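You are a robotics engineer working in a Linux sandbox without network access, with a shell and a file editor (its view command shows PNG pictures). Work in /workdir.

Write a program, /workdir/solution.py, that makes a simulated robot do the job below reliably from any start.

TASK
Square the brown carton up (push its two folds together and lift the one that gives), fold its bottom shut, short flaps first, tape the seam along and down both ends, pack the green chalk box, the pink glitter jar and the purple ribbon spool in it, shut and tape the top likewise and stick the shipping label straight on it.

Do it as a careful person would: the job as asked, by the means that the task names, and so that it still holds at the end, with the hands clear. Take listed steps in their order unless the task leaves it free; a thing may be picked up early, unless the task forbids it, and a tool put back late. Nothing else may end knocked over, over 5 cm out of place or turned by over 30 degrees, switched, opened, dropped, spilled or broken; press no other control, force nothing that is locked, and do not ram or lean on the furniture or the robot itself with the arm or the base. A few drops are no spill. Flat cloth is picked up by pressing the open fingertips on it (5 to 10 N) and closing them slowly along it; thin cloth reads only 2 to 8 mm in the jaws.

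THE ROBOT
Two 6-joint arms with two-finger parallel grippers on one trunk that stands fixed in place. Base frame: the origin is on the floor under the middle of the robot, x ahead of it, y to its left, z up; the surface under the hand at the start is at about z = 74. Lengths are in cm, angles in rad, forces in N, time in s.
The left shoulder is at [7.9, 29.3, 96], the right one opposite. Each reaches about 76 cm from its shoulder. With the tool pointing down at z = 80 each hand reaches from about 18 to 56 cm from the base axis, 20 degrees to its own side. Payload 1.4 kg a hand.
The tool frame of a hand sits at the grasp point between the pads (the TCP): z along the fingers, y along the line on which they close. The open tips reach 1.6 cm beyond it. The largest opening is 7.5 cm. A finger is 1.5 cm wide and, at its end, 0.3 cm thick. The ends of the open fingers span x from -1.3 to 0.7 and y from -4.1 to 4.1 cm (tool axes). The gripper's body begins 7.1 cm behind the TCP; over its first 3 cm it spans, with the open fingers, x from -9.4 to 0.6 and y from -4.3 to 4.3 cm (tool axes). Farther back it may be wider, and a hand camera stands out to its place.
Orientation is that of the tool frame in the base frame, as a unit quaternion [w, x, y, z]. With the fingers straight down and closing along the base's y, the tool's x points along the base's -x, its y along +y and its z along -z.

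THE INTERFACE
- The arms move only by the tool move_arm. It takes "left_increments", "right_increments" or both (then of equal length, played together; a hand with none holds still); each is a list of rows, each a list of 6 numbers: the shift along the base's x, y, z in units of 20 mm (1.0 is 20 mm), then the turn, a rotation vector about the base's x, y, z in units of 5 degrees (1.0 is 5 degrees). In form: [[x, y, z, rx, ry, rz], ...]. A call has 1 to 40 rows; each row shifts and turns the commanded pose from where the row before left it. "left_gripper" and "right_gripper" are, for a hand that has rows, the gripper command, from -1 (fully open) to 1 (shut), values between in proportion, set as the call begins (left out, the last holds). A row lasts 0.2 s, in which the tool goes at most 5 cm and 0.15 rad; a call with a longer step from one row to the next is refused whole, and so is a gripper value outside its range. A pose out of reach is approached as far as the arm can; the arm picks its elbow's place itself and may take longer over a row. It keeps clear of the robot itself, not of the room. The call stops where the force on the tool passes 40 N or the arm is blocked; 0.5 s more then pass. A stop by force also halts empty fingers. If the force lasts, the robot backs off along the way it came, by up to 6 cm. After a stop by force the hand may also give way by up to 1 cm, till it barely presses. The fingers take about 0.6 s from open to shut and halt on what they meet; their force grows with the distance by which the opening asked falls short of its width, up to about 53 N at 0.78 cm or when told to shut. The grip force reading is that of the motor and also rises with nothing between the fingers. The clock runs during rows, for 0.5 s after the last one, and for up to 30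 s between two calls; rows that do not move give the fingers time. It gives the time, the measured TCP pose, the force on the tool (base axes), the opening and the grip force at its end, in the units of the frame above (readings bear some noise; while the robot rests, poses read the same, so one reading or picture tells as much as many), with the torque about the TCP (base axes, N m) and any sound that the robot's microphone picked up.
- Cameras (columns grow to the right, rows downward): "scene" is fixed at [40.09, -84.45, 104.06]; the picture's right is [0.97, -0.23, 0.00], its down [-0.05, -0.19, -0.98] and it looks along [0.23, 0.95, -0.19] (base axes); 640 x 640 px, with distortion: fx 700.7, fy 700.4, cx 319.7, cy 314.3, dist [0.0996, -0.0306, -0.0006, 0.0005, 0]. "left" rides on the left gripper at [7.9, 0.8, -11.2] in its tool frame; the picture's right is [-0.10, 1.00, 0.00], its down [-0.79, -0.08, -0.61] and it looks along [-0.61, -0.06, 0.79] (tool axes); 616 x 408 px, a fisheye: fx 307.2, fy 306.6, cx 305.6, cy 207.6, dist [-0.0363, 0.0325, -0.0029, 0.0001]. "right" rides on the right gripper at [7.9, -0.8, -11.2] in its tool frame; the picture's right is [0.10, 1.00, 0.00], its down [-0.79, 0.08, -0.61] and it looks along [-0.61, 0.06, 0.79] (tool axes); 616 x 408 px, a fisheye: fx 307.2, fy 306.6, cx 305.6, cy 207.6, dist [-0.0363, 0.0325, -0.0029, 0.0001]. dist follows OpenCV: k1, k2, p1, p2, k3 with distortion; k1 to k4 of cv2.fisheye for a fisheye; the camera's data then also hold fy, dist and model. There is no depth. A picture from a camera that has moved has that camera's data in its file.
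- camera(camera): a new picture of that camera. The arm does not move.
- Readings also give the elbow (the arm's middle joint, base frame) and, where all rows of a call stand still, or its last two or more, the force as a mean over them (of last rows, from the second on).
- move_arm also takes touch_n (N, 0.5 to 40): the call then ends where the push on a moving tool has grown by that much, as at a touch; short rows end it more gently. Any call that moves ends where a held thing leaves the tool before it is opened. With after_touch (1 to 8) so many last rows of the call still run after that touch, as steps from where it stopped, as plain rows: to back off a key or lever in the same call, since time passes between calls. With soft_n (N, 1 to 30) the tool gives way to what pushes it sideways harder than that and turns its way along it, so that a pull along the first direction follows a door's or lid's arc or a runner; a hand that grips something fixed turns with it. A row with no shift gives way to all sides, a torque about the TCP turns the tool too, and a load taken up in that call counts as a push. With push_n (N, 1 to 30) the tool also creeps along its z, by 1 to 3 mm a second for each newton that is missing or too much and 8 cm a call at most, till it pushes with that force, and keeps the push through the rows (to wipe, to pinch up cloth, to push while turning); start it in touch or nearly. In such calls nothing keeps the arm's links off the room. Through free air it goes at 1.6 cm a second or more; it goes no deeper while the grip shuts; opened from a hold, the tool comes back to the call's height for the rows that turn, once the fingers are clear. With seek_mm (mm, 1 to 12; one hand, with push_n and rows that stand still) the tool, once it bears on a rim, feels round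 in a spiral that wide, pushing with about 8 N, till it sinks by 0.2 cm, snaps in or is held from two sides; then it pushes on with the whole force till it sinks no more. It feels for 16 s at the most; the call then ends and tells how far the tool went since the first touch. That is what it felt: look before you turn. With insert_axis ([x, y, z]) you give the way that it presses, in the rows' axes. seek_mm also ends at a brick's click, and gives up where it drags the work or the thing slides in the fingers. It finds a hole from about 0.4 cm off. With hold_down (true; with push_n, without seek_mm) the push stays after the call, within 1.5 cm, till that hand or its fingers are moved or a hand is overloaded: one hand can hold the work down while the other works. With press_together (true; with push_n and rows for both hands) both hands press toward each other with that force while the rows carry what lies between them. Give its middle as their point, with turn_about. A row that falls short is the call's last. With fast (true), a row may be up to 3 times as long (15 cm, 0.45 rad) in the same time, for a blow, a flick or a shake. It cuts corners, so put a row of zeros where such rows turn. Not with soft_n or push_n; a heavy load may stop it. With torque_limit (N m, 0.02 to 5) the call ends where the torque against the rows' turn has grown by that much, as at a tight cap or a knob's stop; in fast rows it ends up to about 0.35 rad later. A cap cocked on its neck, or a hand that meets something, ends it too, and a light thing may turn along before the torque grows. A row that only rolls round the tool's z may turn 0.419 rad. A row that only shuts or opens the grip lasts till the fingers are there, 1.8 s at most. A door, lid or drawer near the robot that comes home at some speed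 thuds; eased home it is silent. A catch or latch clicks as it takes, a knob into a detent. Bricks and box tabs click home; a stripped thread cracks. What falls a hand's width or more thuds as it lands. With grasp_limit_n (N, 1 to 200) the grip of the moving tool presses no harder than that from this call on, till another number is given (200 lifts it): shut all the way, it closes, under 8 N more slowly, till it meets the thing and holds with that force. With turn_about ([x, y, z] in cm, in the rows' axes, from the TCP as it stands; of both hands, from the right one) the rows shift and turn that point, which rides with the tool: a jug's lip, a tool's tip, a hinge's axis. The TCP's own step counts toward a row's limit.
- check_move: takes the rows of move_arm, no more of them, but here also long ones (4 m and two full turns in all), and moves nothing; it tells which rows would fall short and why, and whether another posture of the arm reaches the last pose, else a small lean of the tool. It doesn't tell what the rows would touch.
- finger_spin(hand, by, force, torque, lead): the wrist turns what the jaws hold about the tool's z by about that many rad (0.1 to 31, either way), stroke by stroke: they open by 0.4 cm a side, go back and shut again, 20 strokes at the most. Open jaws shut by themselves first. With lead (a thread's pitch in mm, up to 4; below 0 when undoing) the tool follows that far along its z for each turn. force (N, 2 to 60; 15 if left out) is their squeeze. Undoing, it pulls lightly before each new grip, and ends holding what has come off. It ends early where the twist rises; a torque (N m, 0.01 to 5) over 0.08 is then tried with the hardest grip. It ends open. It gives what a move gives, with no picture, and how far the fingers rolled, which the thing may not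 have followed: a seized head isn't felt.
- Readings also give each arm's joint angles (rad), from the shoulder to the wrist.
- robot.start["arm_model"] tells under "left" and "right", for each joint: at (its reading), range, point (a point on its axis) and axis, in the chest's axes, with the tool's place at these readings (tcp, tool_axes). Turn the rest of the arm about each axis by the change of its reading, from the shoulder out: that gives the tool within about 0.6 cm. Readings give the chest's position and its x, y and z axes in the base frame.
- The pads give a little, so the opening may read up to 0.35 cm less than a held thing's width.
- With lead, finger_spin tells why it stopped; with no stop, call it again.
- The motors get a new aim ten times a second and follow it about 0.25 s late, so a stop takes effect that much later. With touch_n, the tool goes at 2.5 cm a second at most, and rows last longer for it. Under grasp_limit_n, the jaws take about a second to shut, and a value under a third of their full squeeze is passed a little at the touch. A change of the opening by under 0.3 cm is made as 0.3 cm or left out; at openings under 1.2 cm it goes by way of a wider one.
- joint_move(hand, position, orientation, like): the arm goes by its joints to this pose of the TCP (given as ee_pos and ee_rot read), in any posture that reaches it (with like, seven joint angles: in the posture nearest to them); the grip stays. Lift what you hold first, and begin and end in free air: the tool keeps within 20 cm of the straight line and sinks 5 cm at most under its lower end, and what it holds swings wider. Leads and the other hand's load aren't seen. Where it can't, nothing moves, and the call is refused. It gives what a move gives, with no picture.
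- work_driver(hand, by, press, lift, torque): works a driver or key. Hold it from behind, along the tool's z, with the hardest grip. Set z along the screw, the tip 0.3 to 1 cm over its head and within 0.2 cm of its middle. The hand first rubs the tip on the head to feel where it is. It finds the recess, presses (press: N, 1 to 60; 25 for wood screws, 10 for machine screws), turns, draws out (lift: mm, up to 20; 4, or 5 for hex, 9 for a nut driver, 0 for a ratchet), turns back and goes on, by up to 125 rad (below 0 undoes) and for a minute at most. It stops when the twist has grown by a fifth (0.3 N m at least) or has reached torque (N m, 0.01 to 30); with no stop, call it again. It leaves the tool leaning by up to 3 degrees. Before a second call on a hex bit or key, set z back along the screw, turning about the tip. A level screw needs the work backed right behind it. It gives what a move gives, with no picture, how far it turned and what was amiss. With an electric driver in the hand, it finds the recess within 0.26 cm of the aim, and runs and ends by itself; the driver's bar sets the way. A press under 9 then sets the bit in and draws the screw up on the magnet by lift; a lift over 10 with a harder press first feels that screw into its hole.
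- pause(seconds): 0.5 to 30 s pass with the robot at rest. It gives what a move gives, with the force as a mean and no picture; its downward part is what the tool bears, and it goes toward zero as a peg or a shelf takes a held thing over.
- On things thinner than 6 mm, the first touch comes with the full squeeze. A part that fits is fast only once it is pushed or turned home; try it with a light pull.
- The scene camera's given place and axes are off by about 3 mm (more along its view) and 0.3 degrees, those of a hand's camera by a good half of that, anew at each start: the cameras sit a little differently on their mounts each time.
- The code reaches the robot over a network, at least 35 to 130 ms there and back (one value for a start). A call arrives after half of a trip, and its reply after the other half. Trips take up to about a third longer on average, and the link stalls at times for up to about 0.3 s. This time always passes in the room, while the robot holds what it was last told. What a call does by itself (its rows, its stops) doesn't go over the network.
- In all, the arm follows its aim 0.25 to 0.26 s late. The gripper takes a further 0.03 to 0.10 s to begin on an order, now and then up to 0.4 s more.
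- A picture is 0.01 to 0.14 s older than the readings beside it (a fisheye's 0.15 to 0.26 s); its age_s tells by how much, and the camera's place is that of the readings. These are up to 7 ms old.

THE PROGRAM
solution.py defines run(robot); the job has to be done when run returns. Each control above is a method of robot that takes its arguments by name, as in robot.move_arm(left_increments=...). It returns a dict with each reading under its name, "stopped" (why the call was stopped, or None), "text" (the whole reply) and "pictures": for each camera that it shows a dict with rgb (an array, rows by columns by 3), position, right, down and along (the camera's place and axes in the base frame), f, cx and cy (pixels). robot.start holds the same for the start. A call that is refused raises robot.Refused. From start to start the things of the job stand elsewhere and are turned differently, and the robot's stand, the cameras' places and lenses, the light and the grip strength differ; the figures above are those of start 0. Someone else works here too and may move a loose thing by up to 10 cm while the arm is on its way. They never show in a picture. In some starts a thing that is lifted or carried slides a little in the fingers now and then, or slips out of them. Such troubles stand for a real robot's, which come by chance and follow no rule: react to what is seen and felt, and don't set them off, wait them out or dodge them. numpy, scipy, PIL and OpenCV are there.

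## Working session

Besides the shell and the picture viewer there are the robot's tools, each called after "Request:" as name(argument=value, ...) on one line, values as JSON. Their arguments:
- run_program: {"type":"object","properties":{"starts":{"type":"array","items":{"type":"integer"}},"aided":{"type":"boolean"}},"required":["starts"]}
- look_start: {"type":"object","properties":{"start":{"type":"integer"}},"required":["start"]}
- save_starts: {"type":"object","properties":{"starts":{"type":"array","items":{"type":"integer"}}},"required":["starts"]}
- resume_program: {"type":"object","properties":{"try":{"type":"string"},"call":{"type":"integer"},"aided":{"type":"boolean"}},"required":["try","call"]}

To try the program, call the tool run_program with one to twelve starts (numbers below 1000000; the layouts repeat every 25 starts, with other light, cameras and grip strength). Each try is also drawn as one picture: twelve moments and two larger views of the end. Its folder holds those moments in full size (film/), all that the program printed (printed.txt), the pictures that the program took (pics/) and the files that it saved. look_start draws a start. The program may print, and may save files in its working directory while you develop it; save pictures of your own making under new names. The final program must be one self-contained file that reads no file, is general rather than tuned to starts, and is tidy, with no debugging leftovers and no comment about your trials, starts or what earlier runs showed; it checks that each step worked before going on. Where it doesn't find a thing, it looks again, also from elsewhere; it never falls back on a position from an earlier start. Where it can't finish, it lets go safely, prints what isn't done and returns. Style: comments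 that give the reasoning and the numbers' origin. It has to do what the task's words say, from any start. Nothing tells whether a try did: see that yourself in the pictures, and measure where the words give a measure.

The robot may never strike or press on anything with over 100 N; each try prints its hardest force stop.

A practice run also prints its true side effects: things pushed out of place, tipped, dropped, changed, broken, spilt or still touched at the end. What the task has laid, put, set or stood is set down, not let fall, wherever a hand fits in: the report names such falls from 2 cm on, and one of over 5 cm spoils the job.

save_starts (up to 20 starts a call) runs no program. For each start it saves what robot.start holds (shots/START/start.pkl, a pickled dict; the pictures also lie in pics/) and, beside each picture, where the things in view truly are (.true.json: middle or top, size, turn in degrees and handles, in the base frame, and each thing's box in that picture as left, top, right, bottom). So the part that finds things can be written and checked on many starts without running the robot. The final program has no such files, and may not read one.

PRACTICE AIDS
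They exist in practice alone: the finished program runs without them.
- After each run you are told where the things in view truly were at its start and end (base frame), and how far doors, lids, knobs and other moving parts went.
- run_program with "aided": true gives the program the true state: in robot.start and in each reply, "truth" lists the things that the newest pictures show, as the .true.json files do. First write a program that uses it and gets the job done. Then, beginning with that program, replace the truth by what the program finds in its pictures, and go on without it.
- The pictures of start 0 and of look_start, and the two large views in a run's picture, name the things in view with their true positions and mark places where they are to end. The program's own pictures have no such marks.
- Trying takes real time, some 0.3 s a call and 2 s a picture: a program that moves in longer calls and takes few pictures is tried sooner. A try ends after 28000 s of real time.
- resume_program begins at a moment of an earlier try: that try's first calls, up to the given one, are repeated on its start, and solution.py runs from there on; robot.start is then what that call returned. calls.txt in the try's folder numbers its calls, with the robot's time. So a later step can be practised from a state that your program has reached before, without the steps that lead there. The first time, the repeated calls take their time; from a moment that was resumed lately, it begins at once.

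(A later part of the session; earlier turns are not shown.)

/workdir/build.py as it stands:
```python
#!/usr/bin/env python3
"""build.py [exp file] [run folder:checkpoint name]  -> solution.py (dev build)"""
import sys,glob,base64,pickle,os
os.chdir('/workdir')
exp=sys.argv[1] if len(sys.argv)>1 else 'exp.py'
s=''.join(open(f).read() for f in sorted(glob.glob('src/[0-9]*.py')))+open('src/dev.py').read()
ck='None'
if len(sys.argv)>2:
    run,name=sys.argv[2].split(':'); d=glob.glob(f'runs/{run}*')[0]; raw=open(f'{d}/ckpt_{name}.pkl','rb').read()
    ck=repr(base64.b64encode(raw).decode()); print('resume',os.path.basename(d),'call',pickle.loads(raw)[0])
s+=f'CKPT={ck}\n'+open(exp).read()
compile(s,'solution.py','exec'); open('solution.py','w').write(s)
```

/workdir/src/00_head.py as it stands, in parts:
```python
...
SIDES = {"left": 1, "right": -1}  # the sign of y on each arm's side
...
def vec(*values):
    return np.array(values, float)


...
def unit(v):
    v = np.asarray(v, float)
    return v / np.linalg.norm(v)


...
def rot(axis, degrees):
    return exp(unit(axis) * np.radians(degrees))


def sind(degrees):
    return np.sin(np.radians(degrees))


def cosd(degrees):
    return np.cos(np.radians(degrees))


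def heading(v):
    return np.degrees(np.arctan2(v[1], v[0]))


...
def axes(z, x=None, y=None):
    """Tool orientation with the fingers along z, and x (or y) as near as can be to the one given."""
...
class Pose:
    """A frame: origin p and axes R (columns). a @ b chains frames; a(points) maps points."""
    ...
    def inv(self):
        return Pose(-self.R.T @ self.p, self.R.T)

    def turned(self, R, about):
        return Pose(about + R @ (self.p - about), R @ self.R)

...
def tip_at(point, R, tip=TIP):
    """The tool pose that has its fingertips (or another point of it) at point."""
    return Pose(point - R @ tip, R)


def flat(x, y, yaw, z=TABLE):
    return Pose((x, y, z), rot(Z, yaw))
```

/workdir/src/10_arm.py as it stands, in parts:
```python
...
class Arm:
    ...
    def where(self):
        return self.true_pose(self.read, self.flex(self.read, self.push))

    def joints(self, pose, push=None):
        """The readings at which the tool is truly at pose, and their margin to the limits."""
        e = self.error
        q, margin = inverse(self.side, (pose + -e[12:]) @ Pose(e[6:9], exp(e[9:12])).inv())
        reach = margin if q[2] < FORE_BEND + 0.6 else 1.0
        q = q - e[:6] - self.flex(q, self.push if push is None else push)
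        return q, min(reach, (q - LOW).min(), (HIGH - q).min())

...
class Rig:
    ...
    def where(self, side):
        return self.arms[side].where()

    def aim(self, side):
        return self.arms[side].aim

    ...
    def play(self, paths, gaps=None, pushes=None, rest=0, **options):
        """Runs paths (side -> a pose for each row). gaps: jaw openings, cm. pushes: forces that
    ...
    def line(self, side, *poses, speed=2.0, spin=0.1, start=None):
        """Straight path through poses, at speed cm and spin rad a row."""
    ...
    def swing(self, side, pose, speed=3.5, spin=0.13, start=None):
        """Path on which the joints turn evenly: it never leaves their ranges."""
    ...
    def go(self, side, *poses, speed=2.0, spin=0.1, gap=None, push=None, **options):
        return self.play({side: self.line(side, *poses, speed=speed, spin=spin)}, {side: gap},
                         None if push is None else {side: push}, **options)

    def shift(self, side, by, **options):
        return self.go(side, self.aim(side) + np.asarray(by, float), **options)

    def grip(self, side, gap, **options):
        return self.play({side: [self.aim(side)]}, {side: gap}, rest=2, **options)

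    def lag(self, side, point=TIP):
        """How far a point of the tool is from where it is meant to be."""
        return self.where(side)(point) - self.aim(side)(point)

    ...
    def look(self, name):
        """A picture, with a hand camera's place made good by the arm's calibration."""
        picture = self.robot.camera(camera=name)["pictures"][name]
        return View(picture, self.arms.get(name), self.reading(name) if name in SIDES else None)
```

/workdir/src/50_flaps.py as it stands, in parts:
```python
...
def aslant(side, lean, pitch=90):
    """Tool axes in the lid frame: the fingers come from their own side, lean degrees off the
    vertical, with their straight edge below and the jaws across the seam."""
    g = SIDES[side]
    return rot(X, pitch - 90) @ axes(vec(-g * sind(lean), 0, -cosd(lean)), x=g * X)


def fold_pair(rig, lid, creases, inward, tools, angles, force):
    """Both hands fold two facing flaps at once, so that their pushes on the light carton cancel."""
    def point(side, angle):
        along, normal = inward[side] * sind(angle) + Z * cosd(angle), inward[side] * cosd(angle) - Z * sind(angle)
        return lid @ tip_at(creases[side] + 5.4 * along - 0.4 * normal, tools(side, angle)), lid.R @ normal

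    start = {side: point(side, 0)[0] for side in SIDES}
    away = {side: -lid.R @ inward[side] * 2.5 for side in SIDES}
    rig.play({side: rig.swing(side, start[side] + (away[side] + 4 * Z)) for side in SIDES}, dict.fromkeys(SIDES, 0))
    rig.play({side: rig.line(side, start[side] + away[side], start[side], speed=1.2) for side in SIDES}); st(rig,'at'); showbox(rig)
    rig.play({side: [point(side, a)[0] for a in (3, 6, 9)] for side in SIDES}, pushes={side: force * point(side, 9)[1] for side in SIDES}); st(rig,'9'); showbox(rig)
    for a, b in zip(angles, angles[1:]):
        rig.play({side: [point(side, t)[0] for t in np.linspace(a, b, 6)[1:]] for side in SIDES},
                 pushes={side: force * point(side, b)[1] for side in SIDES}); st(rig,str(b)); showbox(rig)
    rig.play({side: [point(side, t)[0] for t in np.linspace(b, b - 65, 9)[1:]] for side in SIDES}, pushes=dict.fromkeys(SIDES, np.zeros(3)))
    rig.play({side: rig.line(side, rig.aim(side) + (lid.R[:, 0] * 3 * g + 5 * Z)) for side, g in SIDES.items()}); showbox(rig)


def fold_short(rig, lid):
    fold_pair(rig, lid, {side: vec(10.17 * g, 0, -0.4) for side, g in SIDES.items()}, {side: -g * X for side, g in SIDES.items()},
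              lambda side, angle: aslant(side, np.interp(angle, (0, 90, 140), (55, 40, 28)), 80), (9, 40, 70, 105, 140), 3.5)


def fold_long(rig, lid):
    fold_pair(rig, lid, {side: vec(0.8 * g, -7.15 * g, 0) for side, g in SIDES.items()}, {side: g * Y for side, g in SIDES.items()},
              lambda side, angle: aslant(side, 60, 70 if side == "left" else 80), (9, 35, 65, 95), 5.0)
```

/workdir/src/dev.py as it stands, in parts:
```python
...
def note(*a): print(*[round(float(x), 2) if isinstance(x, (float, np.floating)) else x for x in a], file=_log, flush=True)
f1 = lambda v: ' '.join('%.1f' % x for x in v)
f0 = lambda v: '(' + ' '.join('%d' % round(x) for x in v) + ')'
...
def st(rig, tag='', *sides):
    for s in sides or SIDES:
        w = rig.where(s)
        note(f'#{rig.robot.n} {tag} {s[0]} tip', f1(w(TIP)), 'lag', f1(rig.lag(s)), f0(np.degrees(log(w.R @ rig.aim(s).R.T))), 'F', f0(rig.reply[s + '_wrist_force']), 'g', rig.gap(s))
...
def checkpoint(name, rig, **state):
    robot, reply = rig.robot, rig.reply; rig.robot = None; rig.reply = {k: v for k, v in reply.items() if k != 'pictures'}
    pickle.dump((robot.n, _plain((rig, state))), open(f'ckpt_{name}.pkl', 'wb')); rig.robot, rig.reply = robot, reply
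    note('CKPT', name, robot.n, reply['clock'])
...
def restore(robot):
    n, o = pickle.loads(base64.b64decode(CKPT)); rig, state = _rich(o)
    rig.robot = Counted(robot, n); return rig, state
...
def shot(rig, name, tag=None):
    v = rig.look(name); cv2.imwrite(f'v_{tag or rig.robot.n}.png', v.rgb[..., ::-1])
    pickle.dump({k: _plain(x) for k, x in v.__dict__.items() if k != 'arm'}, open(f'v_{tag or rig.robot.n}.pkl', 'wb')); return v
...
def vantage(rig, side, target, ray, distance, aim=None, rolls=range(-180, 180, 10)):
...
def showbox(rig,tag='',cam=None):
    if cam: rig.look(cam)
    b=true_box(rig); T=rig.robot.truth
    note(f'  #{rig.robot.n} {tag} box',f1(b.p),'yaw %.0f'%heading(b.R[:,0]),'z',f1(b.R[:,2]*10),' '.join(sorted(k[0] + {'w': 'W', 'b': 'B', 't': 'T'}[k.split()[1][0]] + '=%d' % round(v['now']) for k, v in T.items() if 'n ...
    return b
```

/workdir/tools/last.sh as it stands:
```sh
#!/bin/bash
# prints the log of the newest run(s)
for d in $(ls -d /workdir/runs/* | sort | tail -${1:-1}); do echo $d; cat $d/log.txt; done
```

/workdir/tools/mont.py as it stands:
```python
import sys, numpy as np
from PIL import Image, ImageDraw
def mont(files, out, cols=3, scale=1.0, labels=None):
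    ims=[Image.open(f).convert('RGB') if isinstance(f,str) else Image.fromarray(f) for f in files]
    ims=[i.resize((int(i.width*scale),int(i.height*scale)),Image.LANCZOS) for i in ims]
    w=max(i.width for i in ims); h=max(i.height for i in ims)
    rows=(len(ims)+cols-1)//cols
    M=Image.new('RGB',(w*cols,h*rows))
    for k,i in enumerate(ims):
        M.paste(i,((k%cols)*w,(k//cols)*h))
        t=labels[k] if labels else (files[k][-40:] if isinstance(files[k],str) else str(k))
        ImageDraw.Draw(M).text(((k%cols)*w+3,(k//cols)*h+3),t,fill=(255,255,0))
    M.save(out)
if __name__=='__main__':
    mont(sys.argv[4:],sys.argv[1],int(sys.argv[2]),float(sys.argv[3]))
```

```bash
cd /workdir; tools/last.sh; d=$(ls -d runs/* | tail -1); python3 tools/mont.py view/a.png 3 0.6 $(ls $d/pics/*scene.png | tail -2)
```

```text
/workdir/runs/032_start8
  #95  box 44.2 -8.8 86.1 yaw 91 z -0.0 -0.0 -10.0 bB=0 fB=1 lB=0 lT=6 rB=0 rT=0 rW=88
#98 at l tip 43.9 2.1 95.7 lag -0.2 0.4 -0.5 (0 0 1) F (-4 2 0) g 0.0
#98 at r tip 44.5 -19.4 96.1 lag 0.1 0.0 -0.1 (0 0 0) F (5 -2 0) g 0.0
  #98  box 44.2 -8.9 86.1 yaw 91 z -0.0 0.0 -10.0 bB=0 fB=1 fT=1 lB=0 lT=6 rB=0 rT=0 rW=88
#99 9 l tip 43.9 1.0 95.8 lag -0.2 0.1 -0.4 (-1 0 1) F (-4 5 -1) g 0.0
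#99 9 r tip 44.2 -18.2 96.2 lag -0.2 0.3 -0.0 (1 0 1) F (3 -5 2) g 0.0
  #99  box 44.1 -9.0 86.1 yaw 91 z -0.0 0.0 -10.0 bB=0 fB=1 fT=1 lB=11 lT=6 rB=11 rT=0 rW=88
#100 40 l tip 44.3 -0.9 94.5 lag 0.2 0.9 -0.7 (1 0 2) F (-1 6 2) g 0.0
#100 40 r tip 44.4 -16.6 94.8 lag 0.1 -0.8 -0.4 (-1 0 -1) F (2 -5 3) g 0.0
  #100  box 44.1 -9.0 86.1 yaw 91 z -0.0 0.0 -10.0 bB=0 fB=1 fT=1 lB=36 lT=6 rB=32 rT=0 rW=88
#101 70 l tip 44.4 -2.5 92.8 lag 0.3 1.1 -0.2 (1 -1 2) F (-3 6 4) g 0.0
#101 70 r tip 44.6 -14.8 92.9 lag 0.3 -0.8 -0.1 (-1 -1 -1) F (-3 -4 4) g 0.0
  #101  box 44.3 -9.0 86.1 yaw 91 z -0.0 0.0 -10.0 bB=0 fB=1 fT=0 lB=70 lT=6 rB=70 rT=0 rW=88
#102 105 l tip 44.2 -3.8 89.4 lag 0.1 0.2 -0.4 (0 -1 1) F (-6 3 1) g 0.0
#102 105 r tip 44.3 -13.7 89.6 lag 0.0 -0.1 -0.2 (0 0 0) F (0 0 5) g 0.0
  #102  box 44.3 -9.0 86.1 yaw 91 z -0.0 0.0 -10.0 bB=0 fB=1 fT=0 lB=115 lT=6 rB=114 rT=0 rW=88
#103 140 l tip 44.5 -2.7 88.0 lag 0.4 -0.2 1.1 (-3 -2 1) F (-4 3 5) g 0.0
#103 140 r tip 44.4 -15.5 86.7 lag 0.1 -0.3 -0.2 (0 0 0) F (1 3 5) g 0.0
  #103  box 44.3 -9.0 86.1 yaw 91 z -0.0 0.0 -10.0 bB=0 fB=0 fT=0 lB=134 lT=6 rB=150 rT=0 rW=88
  #105  box 44.3 -9.0 86.1 yaw 91 z -0.0 0.0 -10.0 bB=0 fB=0 fT=0 lB=72 lT=6 rB=78 rT=0 rW=88
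  #106 short box 44.3 -9.0 86.1 yaw 91 z -0.0 0.0 -10.0 bB=0 fB=0 fT=0 lB=72 lT=6 rB=78 rT=0 rW=88
CKPT short 106 178.7
#108 at l tip 53.1 -7.4 97.4 lag 1.2 0.7 0.8 (-1 -3 2) F (8 -2 2) g 0.0
#108 at r tip 36.2 -10.0 96.4 lag -0.5 -0.1 -0.2 (0 2 0) F (-9 3 0) g 0.0
  #108  box 44.1 -9.0 86.1 yaw 94 z 0.0 -0.0 -10.0 bB=4 bT=0 fB=3 fT=1 lB=72 rB=78 rT=0 rW=88
#109 9 l tip 52.0 -7.3 97.7 lag 1.0 0.8 1.1 (-1 -3 2) F (7 2 3) g 0.0
#109 9 r tip 37.7 -10.6 96.2 lag 0.1 -0.6 -0.4 (-1 1 -1) F (-10 -2 1) g 0.0
  #109  box 44.6 -9.2 86.1 yaw 98 z 0.0 -0.0 -10.0 bB=12 bT=1 fB=7 fT=0 lB=72 rB=78 rT=0 rW=89
#110 35 l tip 52.2 -6.3 97.8 lag 3.5 1.8 2.0 (-1 -8 6) F (10 3 5) g 0.0
#110 35 r tip 38.5 -10.3 95.9 lag -1.5 -0.4 0.1 (0 4 0) F (-14 -3 6) g 0.0
  #110  box 45.1 -8.5 86.1 yaw 102 z 0.0 -0.0 -10.0 bB=12 bT=1 fB=8 fT=0 lB=72 rB=78 rT=0 rW=89
  STOP 111 stopped in row 5 (left hand): the arm was blocked (hand on something outside); the commanded pose is now the measured one
#111 65 l tip 53.7 -5.6 99.2 lag 0.0 0.0 0.0 (0 0 0) F (0 0 1) g 0.0
#111 65 r tip 38.4 -9.9 94.7 lag 0.0 0.0 0.0 (0 0 0) F (-2 -1 1) g 0.0
  #111  box 45.7 -8.0 86.1 yaw 106 z 0.0 -0.0 -10.0 bB=0 bT=2 fB=2 fT=-2 lB=72 rB=78 rT=0 rW=88
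  STOP 112 stopped in row 8 (left hand): the arm was blocked; the commanded pose is now the measured one
#112 95 l tip 54.4 -6.3 99.6 lag 0.0 0.0 0.0 (0 0 0) F (-1 1 -1) g 0.0
#112 95 r tip 40.0 -9.4 94.7 lag 0.0 0.0 0.0 (0 0 0) F (-2 -1 3) g 0.0
  #112  box 47.4 -7.8 86.2 yaw 105 z -0.0 0.0 -10.0 bB=0 fB=2 fT=-1 lB=72 lT=6 rB=78 rT=0 rW=88
  #114  box 48.9 -7.6 86.1 yaw 106 z -0.0 0.0 -10.0 bB=0 bT=0 fB=-2 fT=-1 lB=72 lT=6 rB=78 rW=87
  #115 long box 48.9 -7.6 86.1 yaw 106 z -0.0 0.0 -10.0 bB=0 bT=0 fB=-2 fT=-1 lB=72 lT=6 rB=78 rW=87
CKPT long 115 194.1
```

View /workdir/view/a.png

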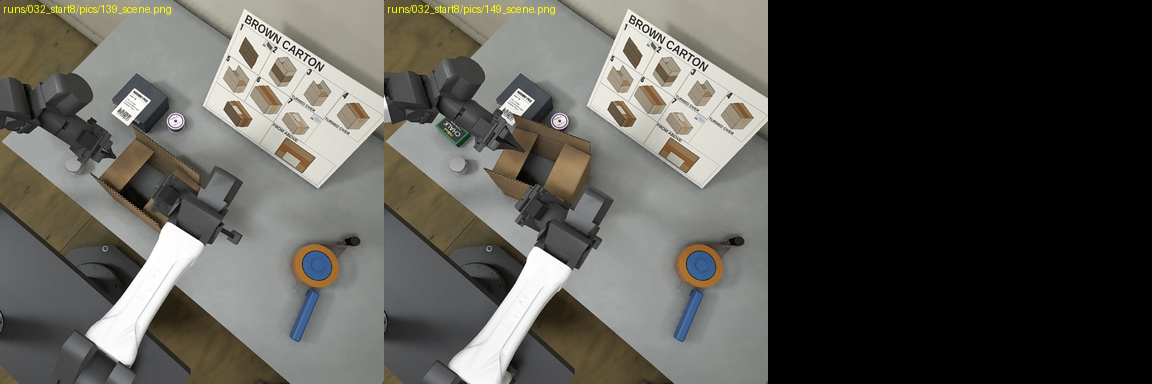

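```bash
cd /workdir; cat > exp.py <<'EOF'
def run(robot):
    rig,S=restore(robot)
    b=showbox(rig,'','scene')
    lid=flat(*b.p[:2],heading(b.R[:,0]),91.2)
    def point(side,angle):
        g=SIDES[side]; along,normal=-g*X*sind(angle)+Z*cosd(angle),-g*X*cosd(angle)-Z*sind(angle)
        return lid@tip_at(vec(10.17*g,0,-0.4)+5.4*along-0.4*normal,aslant(side,np.interp(angle,(0,90,150),(55,35,15)),85)),lid.R@normal
    def to(a,b,F):
        rig.play({s:[point(s,t)[0] for t in np.linspace(a,b,8)[1:]] for s in SIDES},pushes={s:F*point(s,b)[1] for s in SIDES})
    rig.play({s:rig.line(s,point(s,65)[0]+3*Z,point(s,65)[0],speed=1) for s in SIDES})
    for top,wait in ((125,0),(125,4),(125,12),(145,0),(145,4),(165,4)):
        to(65,100,2); to(100,top,3); showbox(rig,'down'); st(rig)
        if wait: rig.robot.pause(seconds=wait); showbox(rig,'held')
        to(top,100,1); to(100,65,0); showbox(rig,'up')
    rig.robot.pause(seconds=10); showbox(rig,'later');rig.robot.pause(seconds=30); showbox(rig,'later')
    checkpoint('short',rig)
EOF
./build.py exp.py 032:short
```

```text
resume 032_start8 call 106
```

Request:
resume_program(try="032_start8", call=106, aided=true)

```text
start 8: the program ran to its end; ended at 296 s after 32 calls; force stops 0; side effects: none; picture: runs/033_start8/film.png
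truly, at the start (base frame, cm): brown carton middle [47.0, -15.0, 74.2], turned -90.0 degrees; green chalk box middle [43.2, 24.5, 75.2], turned 86.0 degrees; brown carton inside top [42.5, -15.0, 81.3], turned -90.0 degrees; pink glitter jar middle [36.2, 15.4, 75.8], turned -156.0 degrees; purple ribbon spool middle [64.9, 1.5, 75.4], turned -24.0 degrees; shipping label middle [58.8, 12.5, 81.5], turned -90.0 degrees; brown carton left bottom flap middle [38.8, -12.0, 74.8], turned to 0.0 degrees (shut 90.0, open 0.0); brown carton front bottom flap middle [38.4, -15.0, 74.2], turned to 0.0 degrees (shut 90.0, open 0.0); brown carton left wall middle [47.0, -12.0, 74.8], turned to 2.0 degrees (shut 90.0, open 0.0); brown carton back bottom flap middle [38.4, -29.0, 75.1], turned to 0.0 degrees (shut 90.0, open 0.0); brown carton back wall middle [47.0, -29.0, 75.1], turned to 178.0 degrees (shut 90.0, open 0.0); brown carton left top flap middle [55.2, -12.0, 74.8], turned to 0.0 degrees (shut 90.0, open 0.0); label feeder middle [62.1, 12.5, 77.7], turned -90.0 degrees; brown carton front top flap middle [55.6, -15.0, 74.2], turned to 0.0 degrees (shut 90.0, open 0.0); brown carton back top flap middle [55.6, -29.0, 75.1], turned to 0.0 degrees (shut 90.0, open 0.0)
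truly, at the end (base frame, cm): brown carton middle [36.1, -8.6, 86.1], turned -88.0 degrees; green chalk box middle [43.2, 24.5, 75.2], turned 86.0 degrees; brown carton inside top [43.3, -8.4, 90.6], turned -88.0 degrees; pink glitter jar middle [36.2, 15.4, 75.8], turned -156.0 degrees; purple ribbon spool middle [64.9, 1.5, 75.4], turned -24.0 degrees; shipping label middle [58.8, 12.5, 81.5], turned -90.0 degrees; brown carton left bottom flap middle [43.0, -2.1, 90.3], turned to 99.0 degrees (shut 90.0, open 0.0); brown carton right bottom flap middle [43.7, -15.4, 90.3], turned to 97.9 degrees (shut 90.0, open 0.0); brown carton left wall middle [43.1, 1.5, 86.1], turned to 87.4 degrees (shut 90.0, open 0.0); brown carton front bottom flap middle [36.1, -8.6, 94.8], turned to -0.4 degrees (shut 90.0, open 0.0); brown carton right wall middle [43.6, -18.9, 86.1], turned to 87.4 degrees (shut 90.0, open 0.0); brown carton back bottom flap middle [50.5, -8.8, 94.8], turned to 0.3 degrees (shut 90.0, open 0.0); brown carton back wall middle [50.5, -8.8, 86.1], turned to 92.6 degrees (shut 90.0, open 0.0); brown carton left top flap middle [43.1, 1.1, 77.9], turned to 6.3 degrees (shut 90.0, open 0.0); brown carton right top flap middle [43.6, -18.9, 77.9], turned to -0.0 degrees (shut 90.0, open 0.0); brown carton front top flap middle [36.2, -8.6, 77.5], turned to 0.1 degrees (shut 90.0, open 0.0)
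truly, parts that move: brown carton left bottom flap turns from 90 (shut) to 0 (open) degrees: 0 at the start, 0 to 164.3 on the way, 99 at the end; brown carton front bottom flap turns from 90 (shut) to 0 (open) degrees: 0 at the start, -0.4 to 1.2 on the way, -0.4 at the end; brown carton left wall turns from 90 (shut) to 0 (open) degrees: 2 at the start, 2 to 88.5 on the way, 87.4 at the end; brown carton back bottom flap turns from 90 (shut) to 0 (open) degrees: 0 at the start, 0 to 0.4 on the way, 0.3 at the end; brown carton back wall turns from 90 (shut) to 0 (open) degrees: 178 at the start, 91.5 to 178 on the way, 92.6 at the end; brown carton left top flap turns from 90 (shut) to 0 (open) degrees: 0 at the start, 0 to 6.4 on the way, 6.3 at the end; brown carton front top flap turns from 90 (shut) to 0 (open) degrees: 0 at the start, -0.1 to 1.4 on the way, 0.1 at the end; brown carton back top flap turns from 90 (shut) to 0 (open) degrees: 0 at the start, 0 to 0 on the way, 0 at the end
```

```bash
cd /workdir; tools/last.sh | sed 's/box.*lB/lB/'
```

```text
/workdir/runs/033_start8
  #107  lB=72 lT=6 rB=78 rT=0 rW=88
  #110 down lB=134 lT=6 rB=137 rT=0 rW=88
#110  l tip 44.2 -3.1 87.7 lag 0.0 0.4 -0.3 (0 -1 1) F (-7 4 2) g 0.0
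#110  r tip 44.4 -14.8 87.8 lag 0.0 -0.3 -0.3 (0 0 0) F (1 2 4) g 0.0
  #112 up lB=75 lT=6 rB=78 rT=0 rW=88
  #114 down lB=136 lT=6 rB=137 rT=0 rW=88
#114  l tip 44.2 -3.1 87.5 lag 0.0 0.4 -0.5 (0 0 1) F (-5 3 1) g 0.0
#114  r tip 44.4 -14.8 87.7 lag -0.0 -0.3 -0.3 (0 1 0) F (-3 0 3) g 0.0
  #115 held lB=136 lT=6 rB=138 rT=0 rW=88
  #117 up lB=81 lT=6 rB=79 rT=0 rW=88
  #119 down lB=137 lT=6 rB=137 rT=0 rW=88
#119  l tip 44.1 -3.0 87.4 lag -0.1 0.5 -0.6 (0 -1 1) F (-4 2 1) g 0.0
#119  r tip 44.4 -14.8 87.7 lag 0.0 -0.2 -0.3 (0 0 0) F (0 2 2) g 0.0
  #120 held lB=138 lT=6 rB=137 rT=0 rW=88
  #122 up lB=83 lT=6 rB=79 rT=0 rW=88
  #124 down lB=156 lT=6 rB=155 rT=0 rW=88
#124  l tip 44.0 -1.7 86.1 lag -0.2 0.6 -0.5 (0 -1 1) F (0 -1 2) g 0.0
#124  r tip 44.5 -15.9 86.3 lag 0.1 -0.1 -0.3 (0 0 0) F (-2 2 2) g 0.0
  #126 up lB=88 lT=6 rB=84 rT=0 rW=88
  #128 down lB=157 lT=6 rB=155 rT=0 rW=88
#128  l tip 44.1 -1.7 86.0 lag -0.1 0.6 -0.6 (0 -1 1) F (-4 3 0) g 0.0
#128  r tip 44.4 -16.0 86.5 lag -0.0 -0.2 -0.1 (0 0 0) F (0 2 2) g 0.0
  #129 held lB=158 lT=6 rB=156 rT=0 rW=88
  #131 up lB=94 lT=6 rB=93 rT=0 rW=88
  #133 down lB=164 lT=6 rB=163 rT=0 rW=88
#133  l tip 44.4 -1.3 85.7 lag 0.2 -0.6 0.0 (-1 -3 0) F (4 -9 3) g 0.0
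#133  r tip 44.7 -16.6 86.1 lag 0.2 0.9 0.4 (1 0 1) F (2 7 4) g 0.0
  #134 held lB=164 lT=6 rB=163 rT=0 rW=88
  #136 up lB=99 lT=6 rB=98 rT=0 rW=87
  #137 later lB=99 lT=6 rB=98 rT=0 rW=87
  #138 later lB=99 lT=6 rB=98 rT=0 rW=87
CKPT short 138 255.2
```

```bash
cd /workdir
python3 - <<'EOF'
s=open('src/50_flaps.py').read()
s=s.replace("creases[side] + 5.4","creases(side, angle) + 5.4")
s=s[:s.index('def fold_short')]+'''def fold_short(rig, lid):
    fold_pair(rig, lid, lambda side, angle: vec(10.17 * SIDES[side], 0, -0.4), {side: -g * X for side, g in SIDES.items()},
              lambda side, angle: aslant(side, np.interp(angle, (0, 90, 150), (55, 35, 15)), 83), (9, 40, 70, 105, 148), 3.5)


def fold_long(rig, lid):
    fold_pair(rig, lid, lambda side, angle: SIDES[side] * vec(np.interp(angle, (20, 70), (-1.8, 1.0)), -7.15, 0), {side: g * Y for side, g in SIDES.items()},
              lambda side, angle: aslant(side, 55, 80 if side == "left" else 70), (9, 35, 65, 95), 5.0)
'''
s=s.replace("""    rig.play({side: [point(side, t)[0] for t in np.linspace(b, b - 65""","""    rig.robot.pause(seconds=4)
    rig.play({side: [point(side, t)[0] for t in np.linspace(b, b - 65""")
open('src/50_flaps.py','w').write(s)
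EOF
cat > exp.py <<'EOF'
def run(robot):
    rig,S=restore(robot)
    rig.play({s:rig.line(s,rig.aim(s).turned(rot(Y,-10),rig.aim(s).p)+(0,3*g,8)) for s,g in SIDES.items()})
    b=showbox(rig,'short','scene'); L=flat(*b.p[:2],heading(b.R[:,0]),91.2)
    fold_long(rig,L)
    showbox(rig,'long','scene')
    checkpoint('long',rig)
EOF
./build.py exp.py 033:short
```

```text
resume 033_start8 call 138
```

Request:
resume_program(try="033_start8", call=138, aided=true)

```text
start 8: the program ran to its end; ended at 316 s after 12 calls; force stops 0; side effects: none; picture: runs/034_start8/film.png
truly, at the start (base frame, cm): brown carton middle [47.0, -15.0, 74.2], turned -90.0 degrees; green chalk box middle [43.2, 24.5, 75.2], turned 86.0 degrees; brown carton inside top [42.5, -15.0, 81.3], turned -90.0 degrees; pink glitter jar middle [36.2, 15.4, 75.8], turned -156.0 degrees; purple ribbon spool middle [64.9, 1.5, 75.4], turned -24.0 degrees; shipping label middle [58.8, 12.5, 81.5], turned -90.0 degrees; brown carton left bottom flap middle [38.8, -12.0, 74.8], turned to 0.0 degrees (shut 90.0, open 0.0); brown carton front bottom flap middle [38.4, -15.0, 74.2], turned to 0.0 degrees (shut 90.0, open 0.0); brown carton left wall middle [47.0, -12.0, 74.8], turned to 2.0 degrees (shut 90.0, open 0.0); brown carton back bottom flap middle [38.4, -29.0, 75.1], turned to 0.0 degrees (shut 90.0, open 0.0); brown carton back wall middle [47.0, -29.0, 75.1], turned to 178.0 degrees (shut 90.0, open 0.0); brown carton left top flap middle [55.2, -12.0, 74.8], turned to 0.0 degrees (shut 90.0, open 0.0); label feeder middle [62.1, 12.5, 77.7], turned -90.0 degrees; brown carton front top flap middle [55.6, -15.0, 74.2], turned to 0.0 degrees (shut 90.0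, open 0.0); brown carton back top flap middle [55.6, -29.0, 75.1], turned to 0.0 degrees (shut 90.0, open 0.0)
truly, at the end (base frame, cm): brown carton middle [36.6, -8.5, 86.1], turned -90.0 degrees; green chalk box middle [43.2, 24.5, 75.2], turned 86.0 degrees; brown carton inside top [43.8, -8.4, 90.6], turned -90.0 degrees; pink glitter jar middle [36.2, 15.4, 75.8], turned -156.0 degrees; purple ribbon spool middle [64.9, 1.5, 75.4], turned -24.0 degrees; shipping label middle [58.8, 12.5, 81.5], turned -90.0 degrees; brown carton back bottom flap middle [48.2, -8.2, 93.4], turned to 51.8 degrees (shut 90.0, open 0.0); brown carton front bottom flap middle [39.4, -8.5, 93.4], turned to 51.7 degrees (shut 90.0, open 0.0); brown carton left bottom flap middle [43.8, -1.7, 90.3], turned to 98.9 degrees (shut 90.0, open 0.0); brown carton right bottom flap middle [43.8, -15.0, 90.3], turned to 97.8 degrees (shut 90.0, open 0.0); brown carton back wall middle [51.0, -8.2, 86.1], turned to 89.2 degrees (shut 90.0, open 0.0); brown carton left wall middle [43.8, 1.9, 86.1], turned to 90.8 degrees (shut 90.0, open 0.0); brown carton right wall middle [43.9, -18.5, 86.1], turned to 90.8 degrees (shut 90.0, open 0.0); brown carton front top flap middle [36.6, -8.5, 77.5], turned to -0.4 degrees (shut 90.0, open 0.0); brown carton back top flap middle [50.9, -8.2, 77.5], turned to 1.3 degrees (shut 90.0, open 0.0); brown carton left top flap middle [43.8, 1.5, 77.9], turned to 6.3 degrees (shut 90.0, open 0.0)
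truly, parts that move: brown carton left bottom flap turns from 90 (shut) to 0 (open) degrees: 0 at the start, 0 to 164.3 on the way, 98.9 at the end; brown carton front bottom flap turns from 90 (shut) to 0 (open) degrees: 0 at the start, -0.4 to 90.5 on the way, 51.7 at the end; brown carton left wall turns from 90 (shut) to 0 (open) degrees: 2 at the start, 2 to 92.6 on the way, 90.8 at the end; brown carton back bottom flap turns from 90 (shut) to 0 (open) degrees: 0 at the start, 0 to 90.6 on the way, 51.8 at the end; brown carton back wall turns from 90 (shut) to 0 (open) degrees: 178 at the start, 87.4 to 178 on the way, 89.2 at the end; brown carton left top flap turns from 90 (shut) to 0 (open) degrees: 0 at the start, 0 to 6.4 on the way, 6.3 at the end; brown carton front top flap turns from 90 (shut) to 0 (open) degrees: 0 at the start, -1.5 to 1.4 on the way, -0.4 at the end; brown carton back top flap turns from 90 (shut) to 0 (open) degrees: 0 at the start, -0.5 to 2.5 on the way, 1.3 at the end
```

```bash
cd /workdir; tools/last.sh
```

```text
/workdir/runs/034_start8
  #140 short box 44.1 -9.1 86.1 yaw 91 z 0.0 0.0 -10.0 bB=0 bT=1 fB=0 fT=0 lB=99 lT=6 rB=98 rT=0 rW=87
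  !! margin 140 left -0.1 [ 0.55  1.1   0.23  1.13  0.88 -0.8 ]
  !! margin 141 left -0.05 [ 0.55  1.12  0.23  1.12  0.88 -0.8 ]
#142 at l tip 53.2 -10.5 98.0 lag 1.5 0.4 1.4 (-3 -5 2) F (4 -1 2) g 0.0
#142 at r tip 36.1 -7.4 96.2 lag -0.5 0.1 -0.4 (0 1 1) F (-5 1 -1) g 0.0
  #142  box 43.5 -9.1 86.1 yaw 91 z 0.0 0.0 -10.0 bB=7 bT=0 fB=4 fT=1 lB=99 lT=6 rB=98 rT=0 rW=87
#143 9 l tip 51.2 -10.6 96.8 lag 0.3 0.3 0.2 (-1 -1 1) F (6 0 2) g 0.0
#143 9 r tip 37.1 -7.4 96.1 lag -0.3 0.0 -0.5 (-1 1 0) F (-6 0 2) g 0.0
  #143  box 44.1 -9.3 86.1 yaw 90 z 0.0 0.0 -10.0 bB=20 bT=1 fB=10 fT=0 lB=99 lT=6 rB=98 rT=0 rW=87
#144 35 l tip 49.6 -10.1 95.9 lag 1.1 -0.0 0.1 (-1 -3 2) F (11 -4 3) g 0.0
#144 35 r tip 38.3 -7.3 96.0 lag -1.5 0.9 0.2 (2 3 3) F (-6 0 5) g 0.0
  #144  box 44.5 -9.0 86.1 yaw 89 z 0.0 0.0 -10.0 bB=39 bT=2 fB=18 fT=-1 lB=99 lT=6 rB=98 rT=0 rW=89
#145 65 l tip 48.1 -8.8 94.6 lag 1.5 -0.4 0.7 (-2 -5 2) F (7 -6 4) g 0.0
#145 65 r tip 39.8 -7.9 94.8 lag -1.9 2.0 1.0 (4 3 5) F (-7 4 6) g 0.0
  #145  box 44.6 -8.6 86.1 yaw 91 z 0.0 0.0 -10.0 bB=62 bT=2 fB=44 fT=-1 lB=99 lT=6 rB=98 rT=0 rW=93
#146 95 l tip 47.0 -8.1 92.1 lag 1.1 0.0 0.9 (-1 -4 2) F (3 -2 8) g 0.0
#146 95 r tip 41.9 -9.2 92.2 lag -0.5 1.0 1.1 (3 0 2) F (-3 1 11) g 0.0
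  #146  box 44.7 -8.6 86.1 yaw 91 z 0.0 0.0 -10.0 bB=91 bT=2 fB=90 fT=-2 lB=99 lT=6 rB=98 rT=0 rW=93
  #149  box 44.6 -8.8 86.1 yaw 91 z 0.0 0.0 -10.0 bB=52 bT=1 fB=52 fT=0 lB=99 lT=6 rB=98 rT=0 rW=91
  #150 long box 44.6 -8.8 86.1 yaw 91 z 0.0 0.0 -10.0 bB=52 bT=1 fB=52 fT=0 lB=99 lT=6 rB=98 rW=91
CKPT long 150 316.1
```

```bash
cd /workdir
cat > /tmp/gunlib.py <<'EOF'
def gunp(L,x,z,psi,y=0):
    a=vec(sind(psi),0,-cosd(psi)); b=vec(-cosd(psi),0,-sind(psi))
    return L@Pose((x,y,z),np.column_stack([a,b,np.cross(a,b)]))
def grasp(a,d,flip): return Pose((a,3.35,-0.4),axes(vec(sind(d),0,-cosd(d)),y=-Y if flip else Y))
def lying(x,y,yaw): return flat(x,y,yaw,76.9)@Pose((14.15,-5.05,0))
def gt(rig):
    t=rig.robot.truth.get('blue tape gun'); note('   gun',t and (t['centre'],t['yaw'],t['tilt']),[ (k,v) for k,v in rig.robot.truth.items() if 'tape' in k and 'gun' not in k])
def hold(rig,g,w=3.5):
    a=rig.arms['right']; a.weight=w; a.weight_at=g.inv()(vec(-12,5,0))
EOF
cat /tmp/gunlib.py > exp.py; cat >> exp.py <<'EOF'
def run(robot):
    rig,S=restore(robot); r='right'; l='left'; arm=rig.arms[r]
    b=showbox(rig,'','scene'); L=flat(*b.p[:2],heading(b.R[:,0]),91.4)
    G=lying(51.9+0.9,-55.1-0.4,10); g=grasp(-23,10,0)
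    rig.shift(r,(0,-12,4))
    rig.play({r:rig.swing(r,G@g+12*Z)},{r:6}); rig.go(r,G@g,speed=1); rig.grip(r,0); hold(rig,g)
    G2=lying(44,-52,60)
    rig.go(r,G@g+3*Z,G2@g+3*Z,speed=1.5); rig.go(r,G2@g,speed=0.7); hold(rig,g,0); rig.grip(r,6); rig.shift(r,8*Z)
    g=grasp(-19,5,1); note(arm.joints(G2@g))
    rig.play({r:rig.swing(r,G2@g+8*Z)},rest=2); gt(rig)
    rig.go(r,G2@g,speed=1); st(rig,'at',r); rig.grip(r,0); hold(rig,g); st(rig,'grip',r)
    rig.shift(r,(0,0,20),speed=1.5); st(rig,'lift',r)
    H=lambda z: L@tip_at(vec(5,0,z),aslant(l,40,85))
    rig.play({l:rig.swing(l,H(7))},{l:5.5}); rig.go(l,H(2.5),speed=1); st(rig,'h',l); showbox(rig)
    rig.go(l,H(0),speed=0.6,push=-10*Z,rest=2); st(rig,'h',l); showbox(rig)
    P=gunp(L,-16,-4.5,-20)@g; note(arm.joints(P))
    rig.play({r:rig.swing(r,P+8*Z)}); rig.go(r,P,rest=2); st(rig,'over',r); shot(rig,'scene'); gt(rig); shot(rig,l); shot(rig,r)
    checkpoint('gun',rig,g=g,L=L)
EOF
./build.py exp.py 034:long
```

```text
resume 034_start8 call 150
```

Request:
resume_program(try="034_start8", call=150, aided=true)

```text
start 8: the program ran to its end; ended at 359 s after 21 calls; force stops 0; side effects: prize carton back bottom is still touched; prize carton front bottom is still touched; prize tape gun is still touched; picture: runs/035_start8/film.png
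truly, at the start (base frame, cm): brown carton middle [47.0, -15.0, 74.2], turned -90.0 degrees; green chalk box middle [43.2, 24.5, 75.2], turned 86.0 degrees; brown carton inside top [42.5, -15.0, 81.3], turned -90.0 degrees; pink glitter jar middle [36.2, 15.4, 75.8], turned -156.0 degrees; purple ribbon spool middle [64.9, 1.5, 75.4], turned -24.0 degrees; shipping label middle [58.8, 12.5, 81.5], turned -90.0 degrees; brown carton left bottom flap middle [38.8, -12.0, 74.8], turned to 0.0 degrees (shut 90.0, open 0.0); brown carton front bottom flap middle [38.4, -15.0, 74.2], turned to 0.0 degrees (shut 90.0, open 0.0); brown carton left wall middle [47.0, -12.0, 74.8], turned to 2.0 degrees (shut 90.0, open 0.0); brown carton back bottom flap middle [38.4, -29.0, 75.1], turned to 0.0 degrees (shut 90.0, open 0.0); brown carton back wall middle [47.0, -29.0, 75.1], turned to 178.0 degrees (shut 90.0, open 0.0); brown carton left top flap middle [55.2, -12.0, 74.8], turned to 0.0 degrees (shut 90.0, open 0.0); label feeder middle [62.1, 12.5, 77.7], turned -90.0 degrees; brown carton front top flap middle [55.6, -15.0, 74.2], turned to 0.0 degrees (shut 90.0, open 0.0); brown carton back top flap middle [55.6, -29.0, 75.1], turned to 0.0 degrees (shut 90.0, open 0.0)
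truly, at the end (base frame, cm): brown carton middle [36.6, -8.5, 86.1], turned -90.0 degrees; green chalk box middle [43.2, 24.5, 75.2], turned 86.0 degrees; brown carton inside top [43.8, -8.5, 90.6], turned -90.0 degrees; pink glitter jar middle [36.2, 15.4, 75.8], turned -156.0 degrees; purple ribbon spool middle [64.9, 1.5, 75.4], turned -24.0 degrees; shipping label middle [58.8, 12.5, 81.5], turned -90.0 degrees; brown carton left bottom flap middle [43.8, -1.7, 90.3], turned to 98.9 degrees (shut 90.0, open 0.0); blue tape gun middle [43.9, -24.1, 101.9], turned -91.0 degrees; brown carton back bottom flap middle [47.5, -8.2, 91.8], turned to 80.9 degrees (shut 90.0, open 0.0); brown carton front bottom flap middle [40.2, -8.5, 91.2], turned to 90.8 degrees (shut 90.0, open 0.0); brown carton left wall middle [43.8, 1.8, 86.1], turned to 90.9 degrees (shut 90.0, open 0.0); brown carton back wall middle [51.0, -8.2, 86.1], turned to 89.1 degrees (shut 90.0, open 0.0); brown carton right bottom flap middle [43.8, -15.0, 90.3], turned to 97.8 degrees (shut 90.0, open 0.0); brown carton left top flap middle [43.8, 1.5, 77.9], turned to 6.3 degrees (shut 90.0, open 0.0); brown carton right wall middle [43.9, -18.5, 86.1], turned to 90.9 degrees (shut 90.0, open 0.0); brown carton front top flap middle [36.6, -8.5, 77.5], turned to -0.0 degrees (shut 90.0, open 0.0)
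truly, parts that move: brown carton left bottom flap turns from 90 (shut) to 0 (open) degrees: 0 at the start, 0 to 99 on the way, 98.9 at the end; brown carton front bottom flap turns from 90 (shut) to 0 (open) degrees: 0 at the start, -0.4 to 90.8 on the way, 90.8 at the end; brown carton left wall turns from 90 (shut) to 0 (open) degrees: 2 at the start, 2 to 92.6 on the way, 90.9 at the end; brown carton back bottom flap turns from 90 (shut) to 0 (open) degrees: 0 at the start, 0 to 90.6 on the way, 80.9 at the end; brown carton back wall turns from 90 (shut) to 0 (open) degrees: 178 at the start, 87.4 to 178 on the way, 89.1 at the end; brown carton left top flap turns from 90 (shut) to 0 (open) degrees: 0 at the start, 0 to 6.3 on the way, 6.3 at the end; brown carton front top flap turns from 90 (shut) to 0 (open) degrees: 0 at the start, -1.5 to 1.4 on the way, -0 at the end; brown carton back top flap turns from 90 (shut) to 0 (open) degrees: 0 at the start, -0.5 to 2.5 on the way, 1.3 at the end
```

```bash
cd /workdir; tools/last.sh; d=$(ls -d runs/* | tail -1); python3 tools/mont.py view/a.png 3 0.7 $d/v_*.png
```

```text
/workdir/runs/035_start8
  #151  box 44.6 -8.8 86.1 yaw 91 z 0.0 0.0 -10.0 bB=52 bT=1 fB=52 fT=0 lB=99 lT=6 rB=98 rW=91
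(array([-0.76,  0.98,  1.25,  0.96,  1.44,  1.26]), np.float64(0.5722735252071675))
   gun ([43.4, -52.0, 76.9], 61.0, 0) []
#161 at r tip 43.1 -57.0 74.9 lag 0.1 0.0 0.0 (0 0 0) F (0 0 2) g 5.98
#162 grip r tip 43.1 -57.1 74.6 lag 0.0 -0.1 -0.3 (0 0 0) F (-1 2 2) g 2.18
  !! margin 162 right -0.22 [-0.76  0.96  0.48  1.75  1.44  1.26]
#163 lift r tip 47.4 -61.1 94.5 lag 4.3 -4.1 -0.4 (-9 -9 0) F (-6 6 -7) g 2.18
#165 h l tip 44.9 -3.7 94.3 lag 0.3 0.1 0.4 (-1 -2 1) F (7 -2 5) g 5.5
  #165  box 44.7 -8.8 86.1 yaw 91 z -0.0 0.0 -10.0 bB=61 fB=62 fT=0 lB=99 lT=6 rB=98 rW=91
#166 h l tip 45.6 -3.7 92.6 lag 1.0 0.1 1.2 (-1 -4 1) F (1 1 17) g 5.49
  #166  box 44.6 -8.8 86.1 yaw 91 z -0.0 0.0 -10.0 bB=81 fB=91 fT=0 lB=99 lT=6 rB=98 rW=91
(array([ 0.42, -0.29,  2.49, -0.51,  1.98, -0.39]), np.float64(0.5685874014698222))
  !! margin 166 right -0.14 [-0.71  0.9   0.56  1.67  1.46  1.2 ]
#168 over r tip 46.8 -21.4 105.0 lag 0.1 0.0 -0.8 (-1 2 0) F (-1 -1 -2) g 2.18
   gun ([43.9, -24.1, 101.9], -91.0, 89) []
CKPT gun 171 359.1
```

View /workdir/view/a.png

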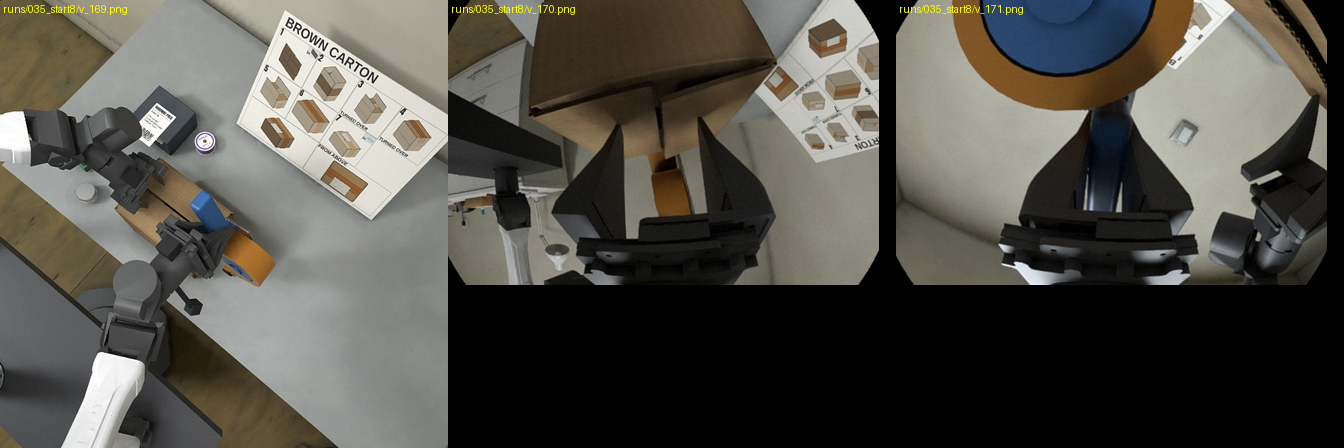

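```bash
cd /workdir; cat /tmp/gunlib.py > exp.py; cat >> exp.py <<'EOF'
def run(robot):
    rig,S=restore(robot); r='right'; l='left'; arm=rig.arms[r]; g=S['g']; L=S['L']
    rig.look('scene')
    rig.go(l,L@tip_at(vec(5,0,0),aslant(l,40,93)),push=-12*Z,rest=1); st(rig,'h',l); showbox(rig)
    arm.push_at=RP=g.inv()(vec(0,0,0))
    def mv(x,z,psi,F,tag='',pic=False,speed=0.5):
        rig.go(r,gunp(L,x,z,psi)@g,speed=speed,spin=0.06,push=L.R@vec(F[0],0,F[1]),rest=2 if pic else 0)
        note(f'#{rig.robot.n}',tag,'at',f1(L.inv()(rig.where(r)(RP))),'lag',f1(rig.lag(r,RP)@L.R),'F',f0(rig.reply['right_wrist_force']@L.R)); showbox(rig)
        if pic: shot(rig,'left')
    mv(-11.2,-4.5,-20,(0,0),'touch')
    mv(-11.55,-4.5,-20,(4,0),'press',True)
    mv(-11.55,-2,-20,(4,0),'up')
    mv(-11.55,0,-25,(4,0),'up',True)
    mv(-11.2,0.85,-30,(3,-3),'round')
    mv(-10.35,1.2,-35,(1,-6),'top')
    mv(-7.5,1.2,-40,(1,-8),'top',True)
    checkpoint('ontop',rig,g=g,L=L)
    rig.go(l,rig.aim(l),push=(0,0,0)); rig.go(l,rig.aim(l)+(0,4,4)); showbox(rig)
    q=vantage(rig,'left',L(vec(0,0,0)),vec(-0.1,-1,-0.25),38,aim=unit((-0.35,0,1))); rig.play({l:rig.swing(l,q)},rest=2)
    mv(0,1.2,-45,(1,-8),'mid',True); shot(rig,'scene')
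    mv(9,1.2,-50,(1,-8),'end',True); shot(rig,'scene'); gt(rig)
    checkpoint('end',rig,g=g,L=L)
EOF
./build.py exp.py 035:gun
```

```text
resume 035_start8 call 171
```

Request:
resume_program(try="035_start8", call=171, aided=true)

```text
start 8: the program ran to its end; ended at 388 s after 21 calls; force stops 0; side effects: prize tape gun is still touched; picture: runs/036_start8/film.png
truly, at the start (base frame, cm): brown carton middle [47.0, -15.0, 74.2], turned -90.0 degrees; green chalk box middle [43.2, 24.5, 75.2], turned 86.0 degrees; brown carton inside top [42.5, -15.0, 81.3], turned -90.0 degrees; pink glitter jar middle [36.2, 15.4, 75.8], turned -156.0 degrees; purple ribbon spool middle [64.9, 1.5, 75.4], turned -24.0 degrees; shipping label middle [58.8, 12.5, 81.5], turned -90.0 degrees; brown carton left bottom flap middle [38.8, -12.0, 74.8], turned to 0.0 degrees (shut 90.0, open 0.0); brown carton front bottom flap middle [38.4, -15.0, 74.2], turned to 0.0 degrees (shut 90.0, open 0.0); brown carton left wall middle [47.0, -12.0, 74.8], turned to 2.0 degrees (shut 90.0, open 0.0); brown carton back bottom flap middle [38.4, -29.0, 75.1], turned to 0.0 degrees (shut 90.0, open 0.0); brown carton back wall middle [47.0, -29.0, 75.1], turned to 178.0 degrees (shut 90.0, open 0.0); brown carton left top flap middle [55.2, -12.0, 74.8], turned to 0.0 degrees (shut 90.0, open 0.0); label feeder middle [62.1, 12.5, 77.7], turned -90.0 degrees; brown carton front top flap middle [55.6, -15.0, 74.2], turned to 0.0 degrees (shut 90.0, open 0.0); brown carton back top flap middle [55.6, -29.0, 75.1], turned to 0.0 degrees (shut 90.0, open 0.0)
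truly, at the end (base frame, cm): brown carton middle [33.0, 12.4, 86.2], turned -85.0 degrees; green chalk box middle [42.3, 27.5, 75.2], turned 95.0 degrees; brown carton inside top [40.2, 13.0, 90.7], turned -85.0 degrees; pink glitter jar middle [34.0, 24.7, 75.8], turned -159.0 degrees; purple ribbon spool middle [64.9, 1.5, 75.4], turned -24.0 degrees; shipping label middle [58.8, 12.5, 81.5], turned -90.0 degrees; brown carton left bottom flap middle [39.7, 19.8, 90.3], turned to 98.6 degrees (shut 90.0, open 0.0); blue tape gun middle [43.2, 7.8, 103.2], turned -91.0 degrees; brown carton back bottom flap middle [43.8, 13.5, 91.2], turned to 90.7 degrees (shut 90.0, open 0.0); brown carton front bottom flap middle [36.6, 12.7, 91.2], turned to 90.7 degrees (shut 90.0, open 0.0); brown carton left wall middle [39.4, 23.3, 86.1], turned to 90.8 degrees (shut 90.0, open 0.0); brown carton back wall middle [47.3, 13.8, 86.2], turned to 89.2 degrees (shut 90.0, open 0.0); brown carton right bottom flap middle [40.6, 6.5, 90.5], turned to 97.6 degrees (shut 90.0, open 0.0); brown carton left top flap middle [39.4, 22.8, 77.9], turned to 6.6 degrees (shut 90.0, open 0.0); brown carton right wall middle [41.0, 3.0, 86.3], turned to 90.8 degrees (shut 90.0, open 0.0); brown carton back top flap middle [47.3, 13.7, 77.6], turned to 0.6 degrees (shut 90.0, open 0.0)
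truly, parts that move: brown carton left bottom flap turns from 90 (shut) to 0 (open) degrees: 0 at the start, 0 to 98.9 on the way, 98.6 at the end; brown carton front bottom flap turns from 90 (shut) to 0 (open) degrees: 0 at the start, 0 to 90.8 on the way, 90.7 at the end; brown carton left wall turns from 90 (shut) to 0 (open) degrees: 2 at the start, 2 to 90.9 on the way, 90.8 at the end; brown carton back bottom flap turns from 90 (shut) to 0 (open) degrees: 0 at the start, 0 to 90.8 on the way, 90.7 at the end; brown carton back wall turns from 90 (shut) to 0 (open) degrees: 178 at the start, 89.1 to 178 on the way, 89.2 at the end; brown carton left top flap turns from 90 (shut) to 0 (open) degrees: 0 at the start, 0 to 6.6 on the way, 6.6 at the end; brown carton front top flap turns from 90 (shut) to 0 (open) degrees: 0 at the start, -0.4 to 0.5 on the way, 0.5 at the end; brown carton back top flap turns from 90 (shut) to 0 (open) degrees: 0 at the start, 0 to 1.5 on the way, 0.6 at the end
```

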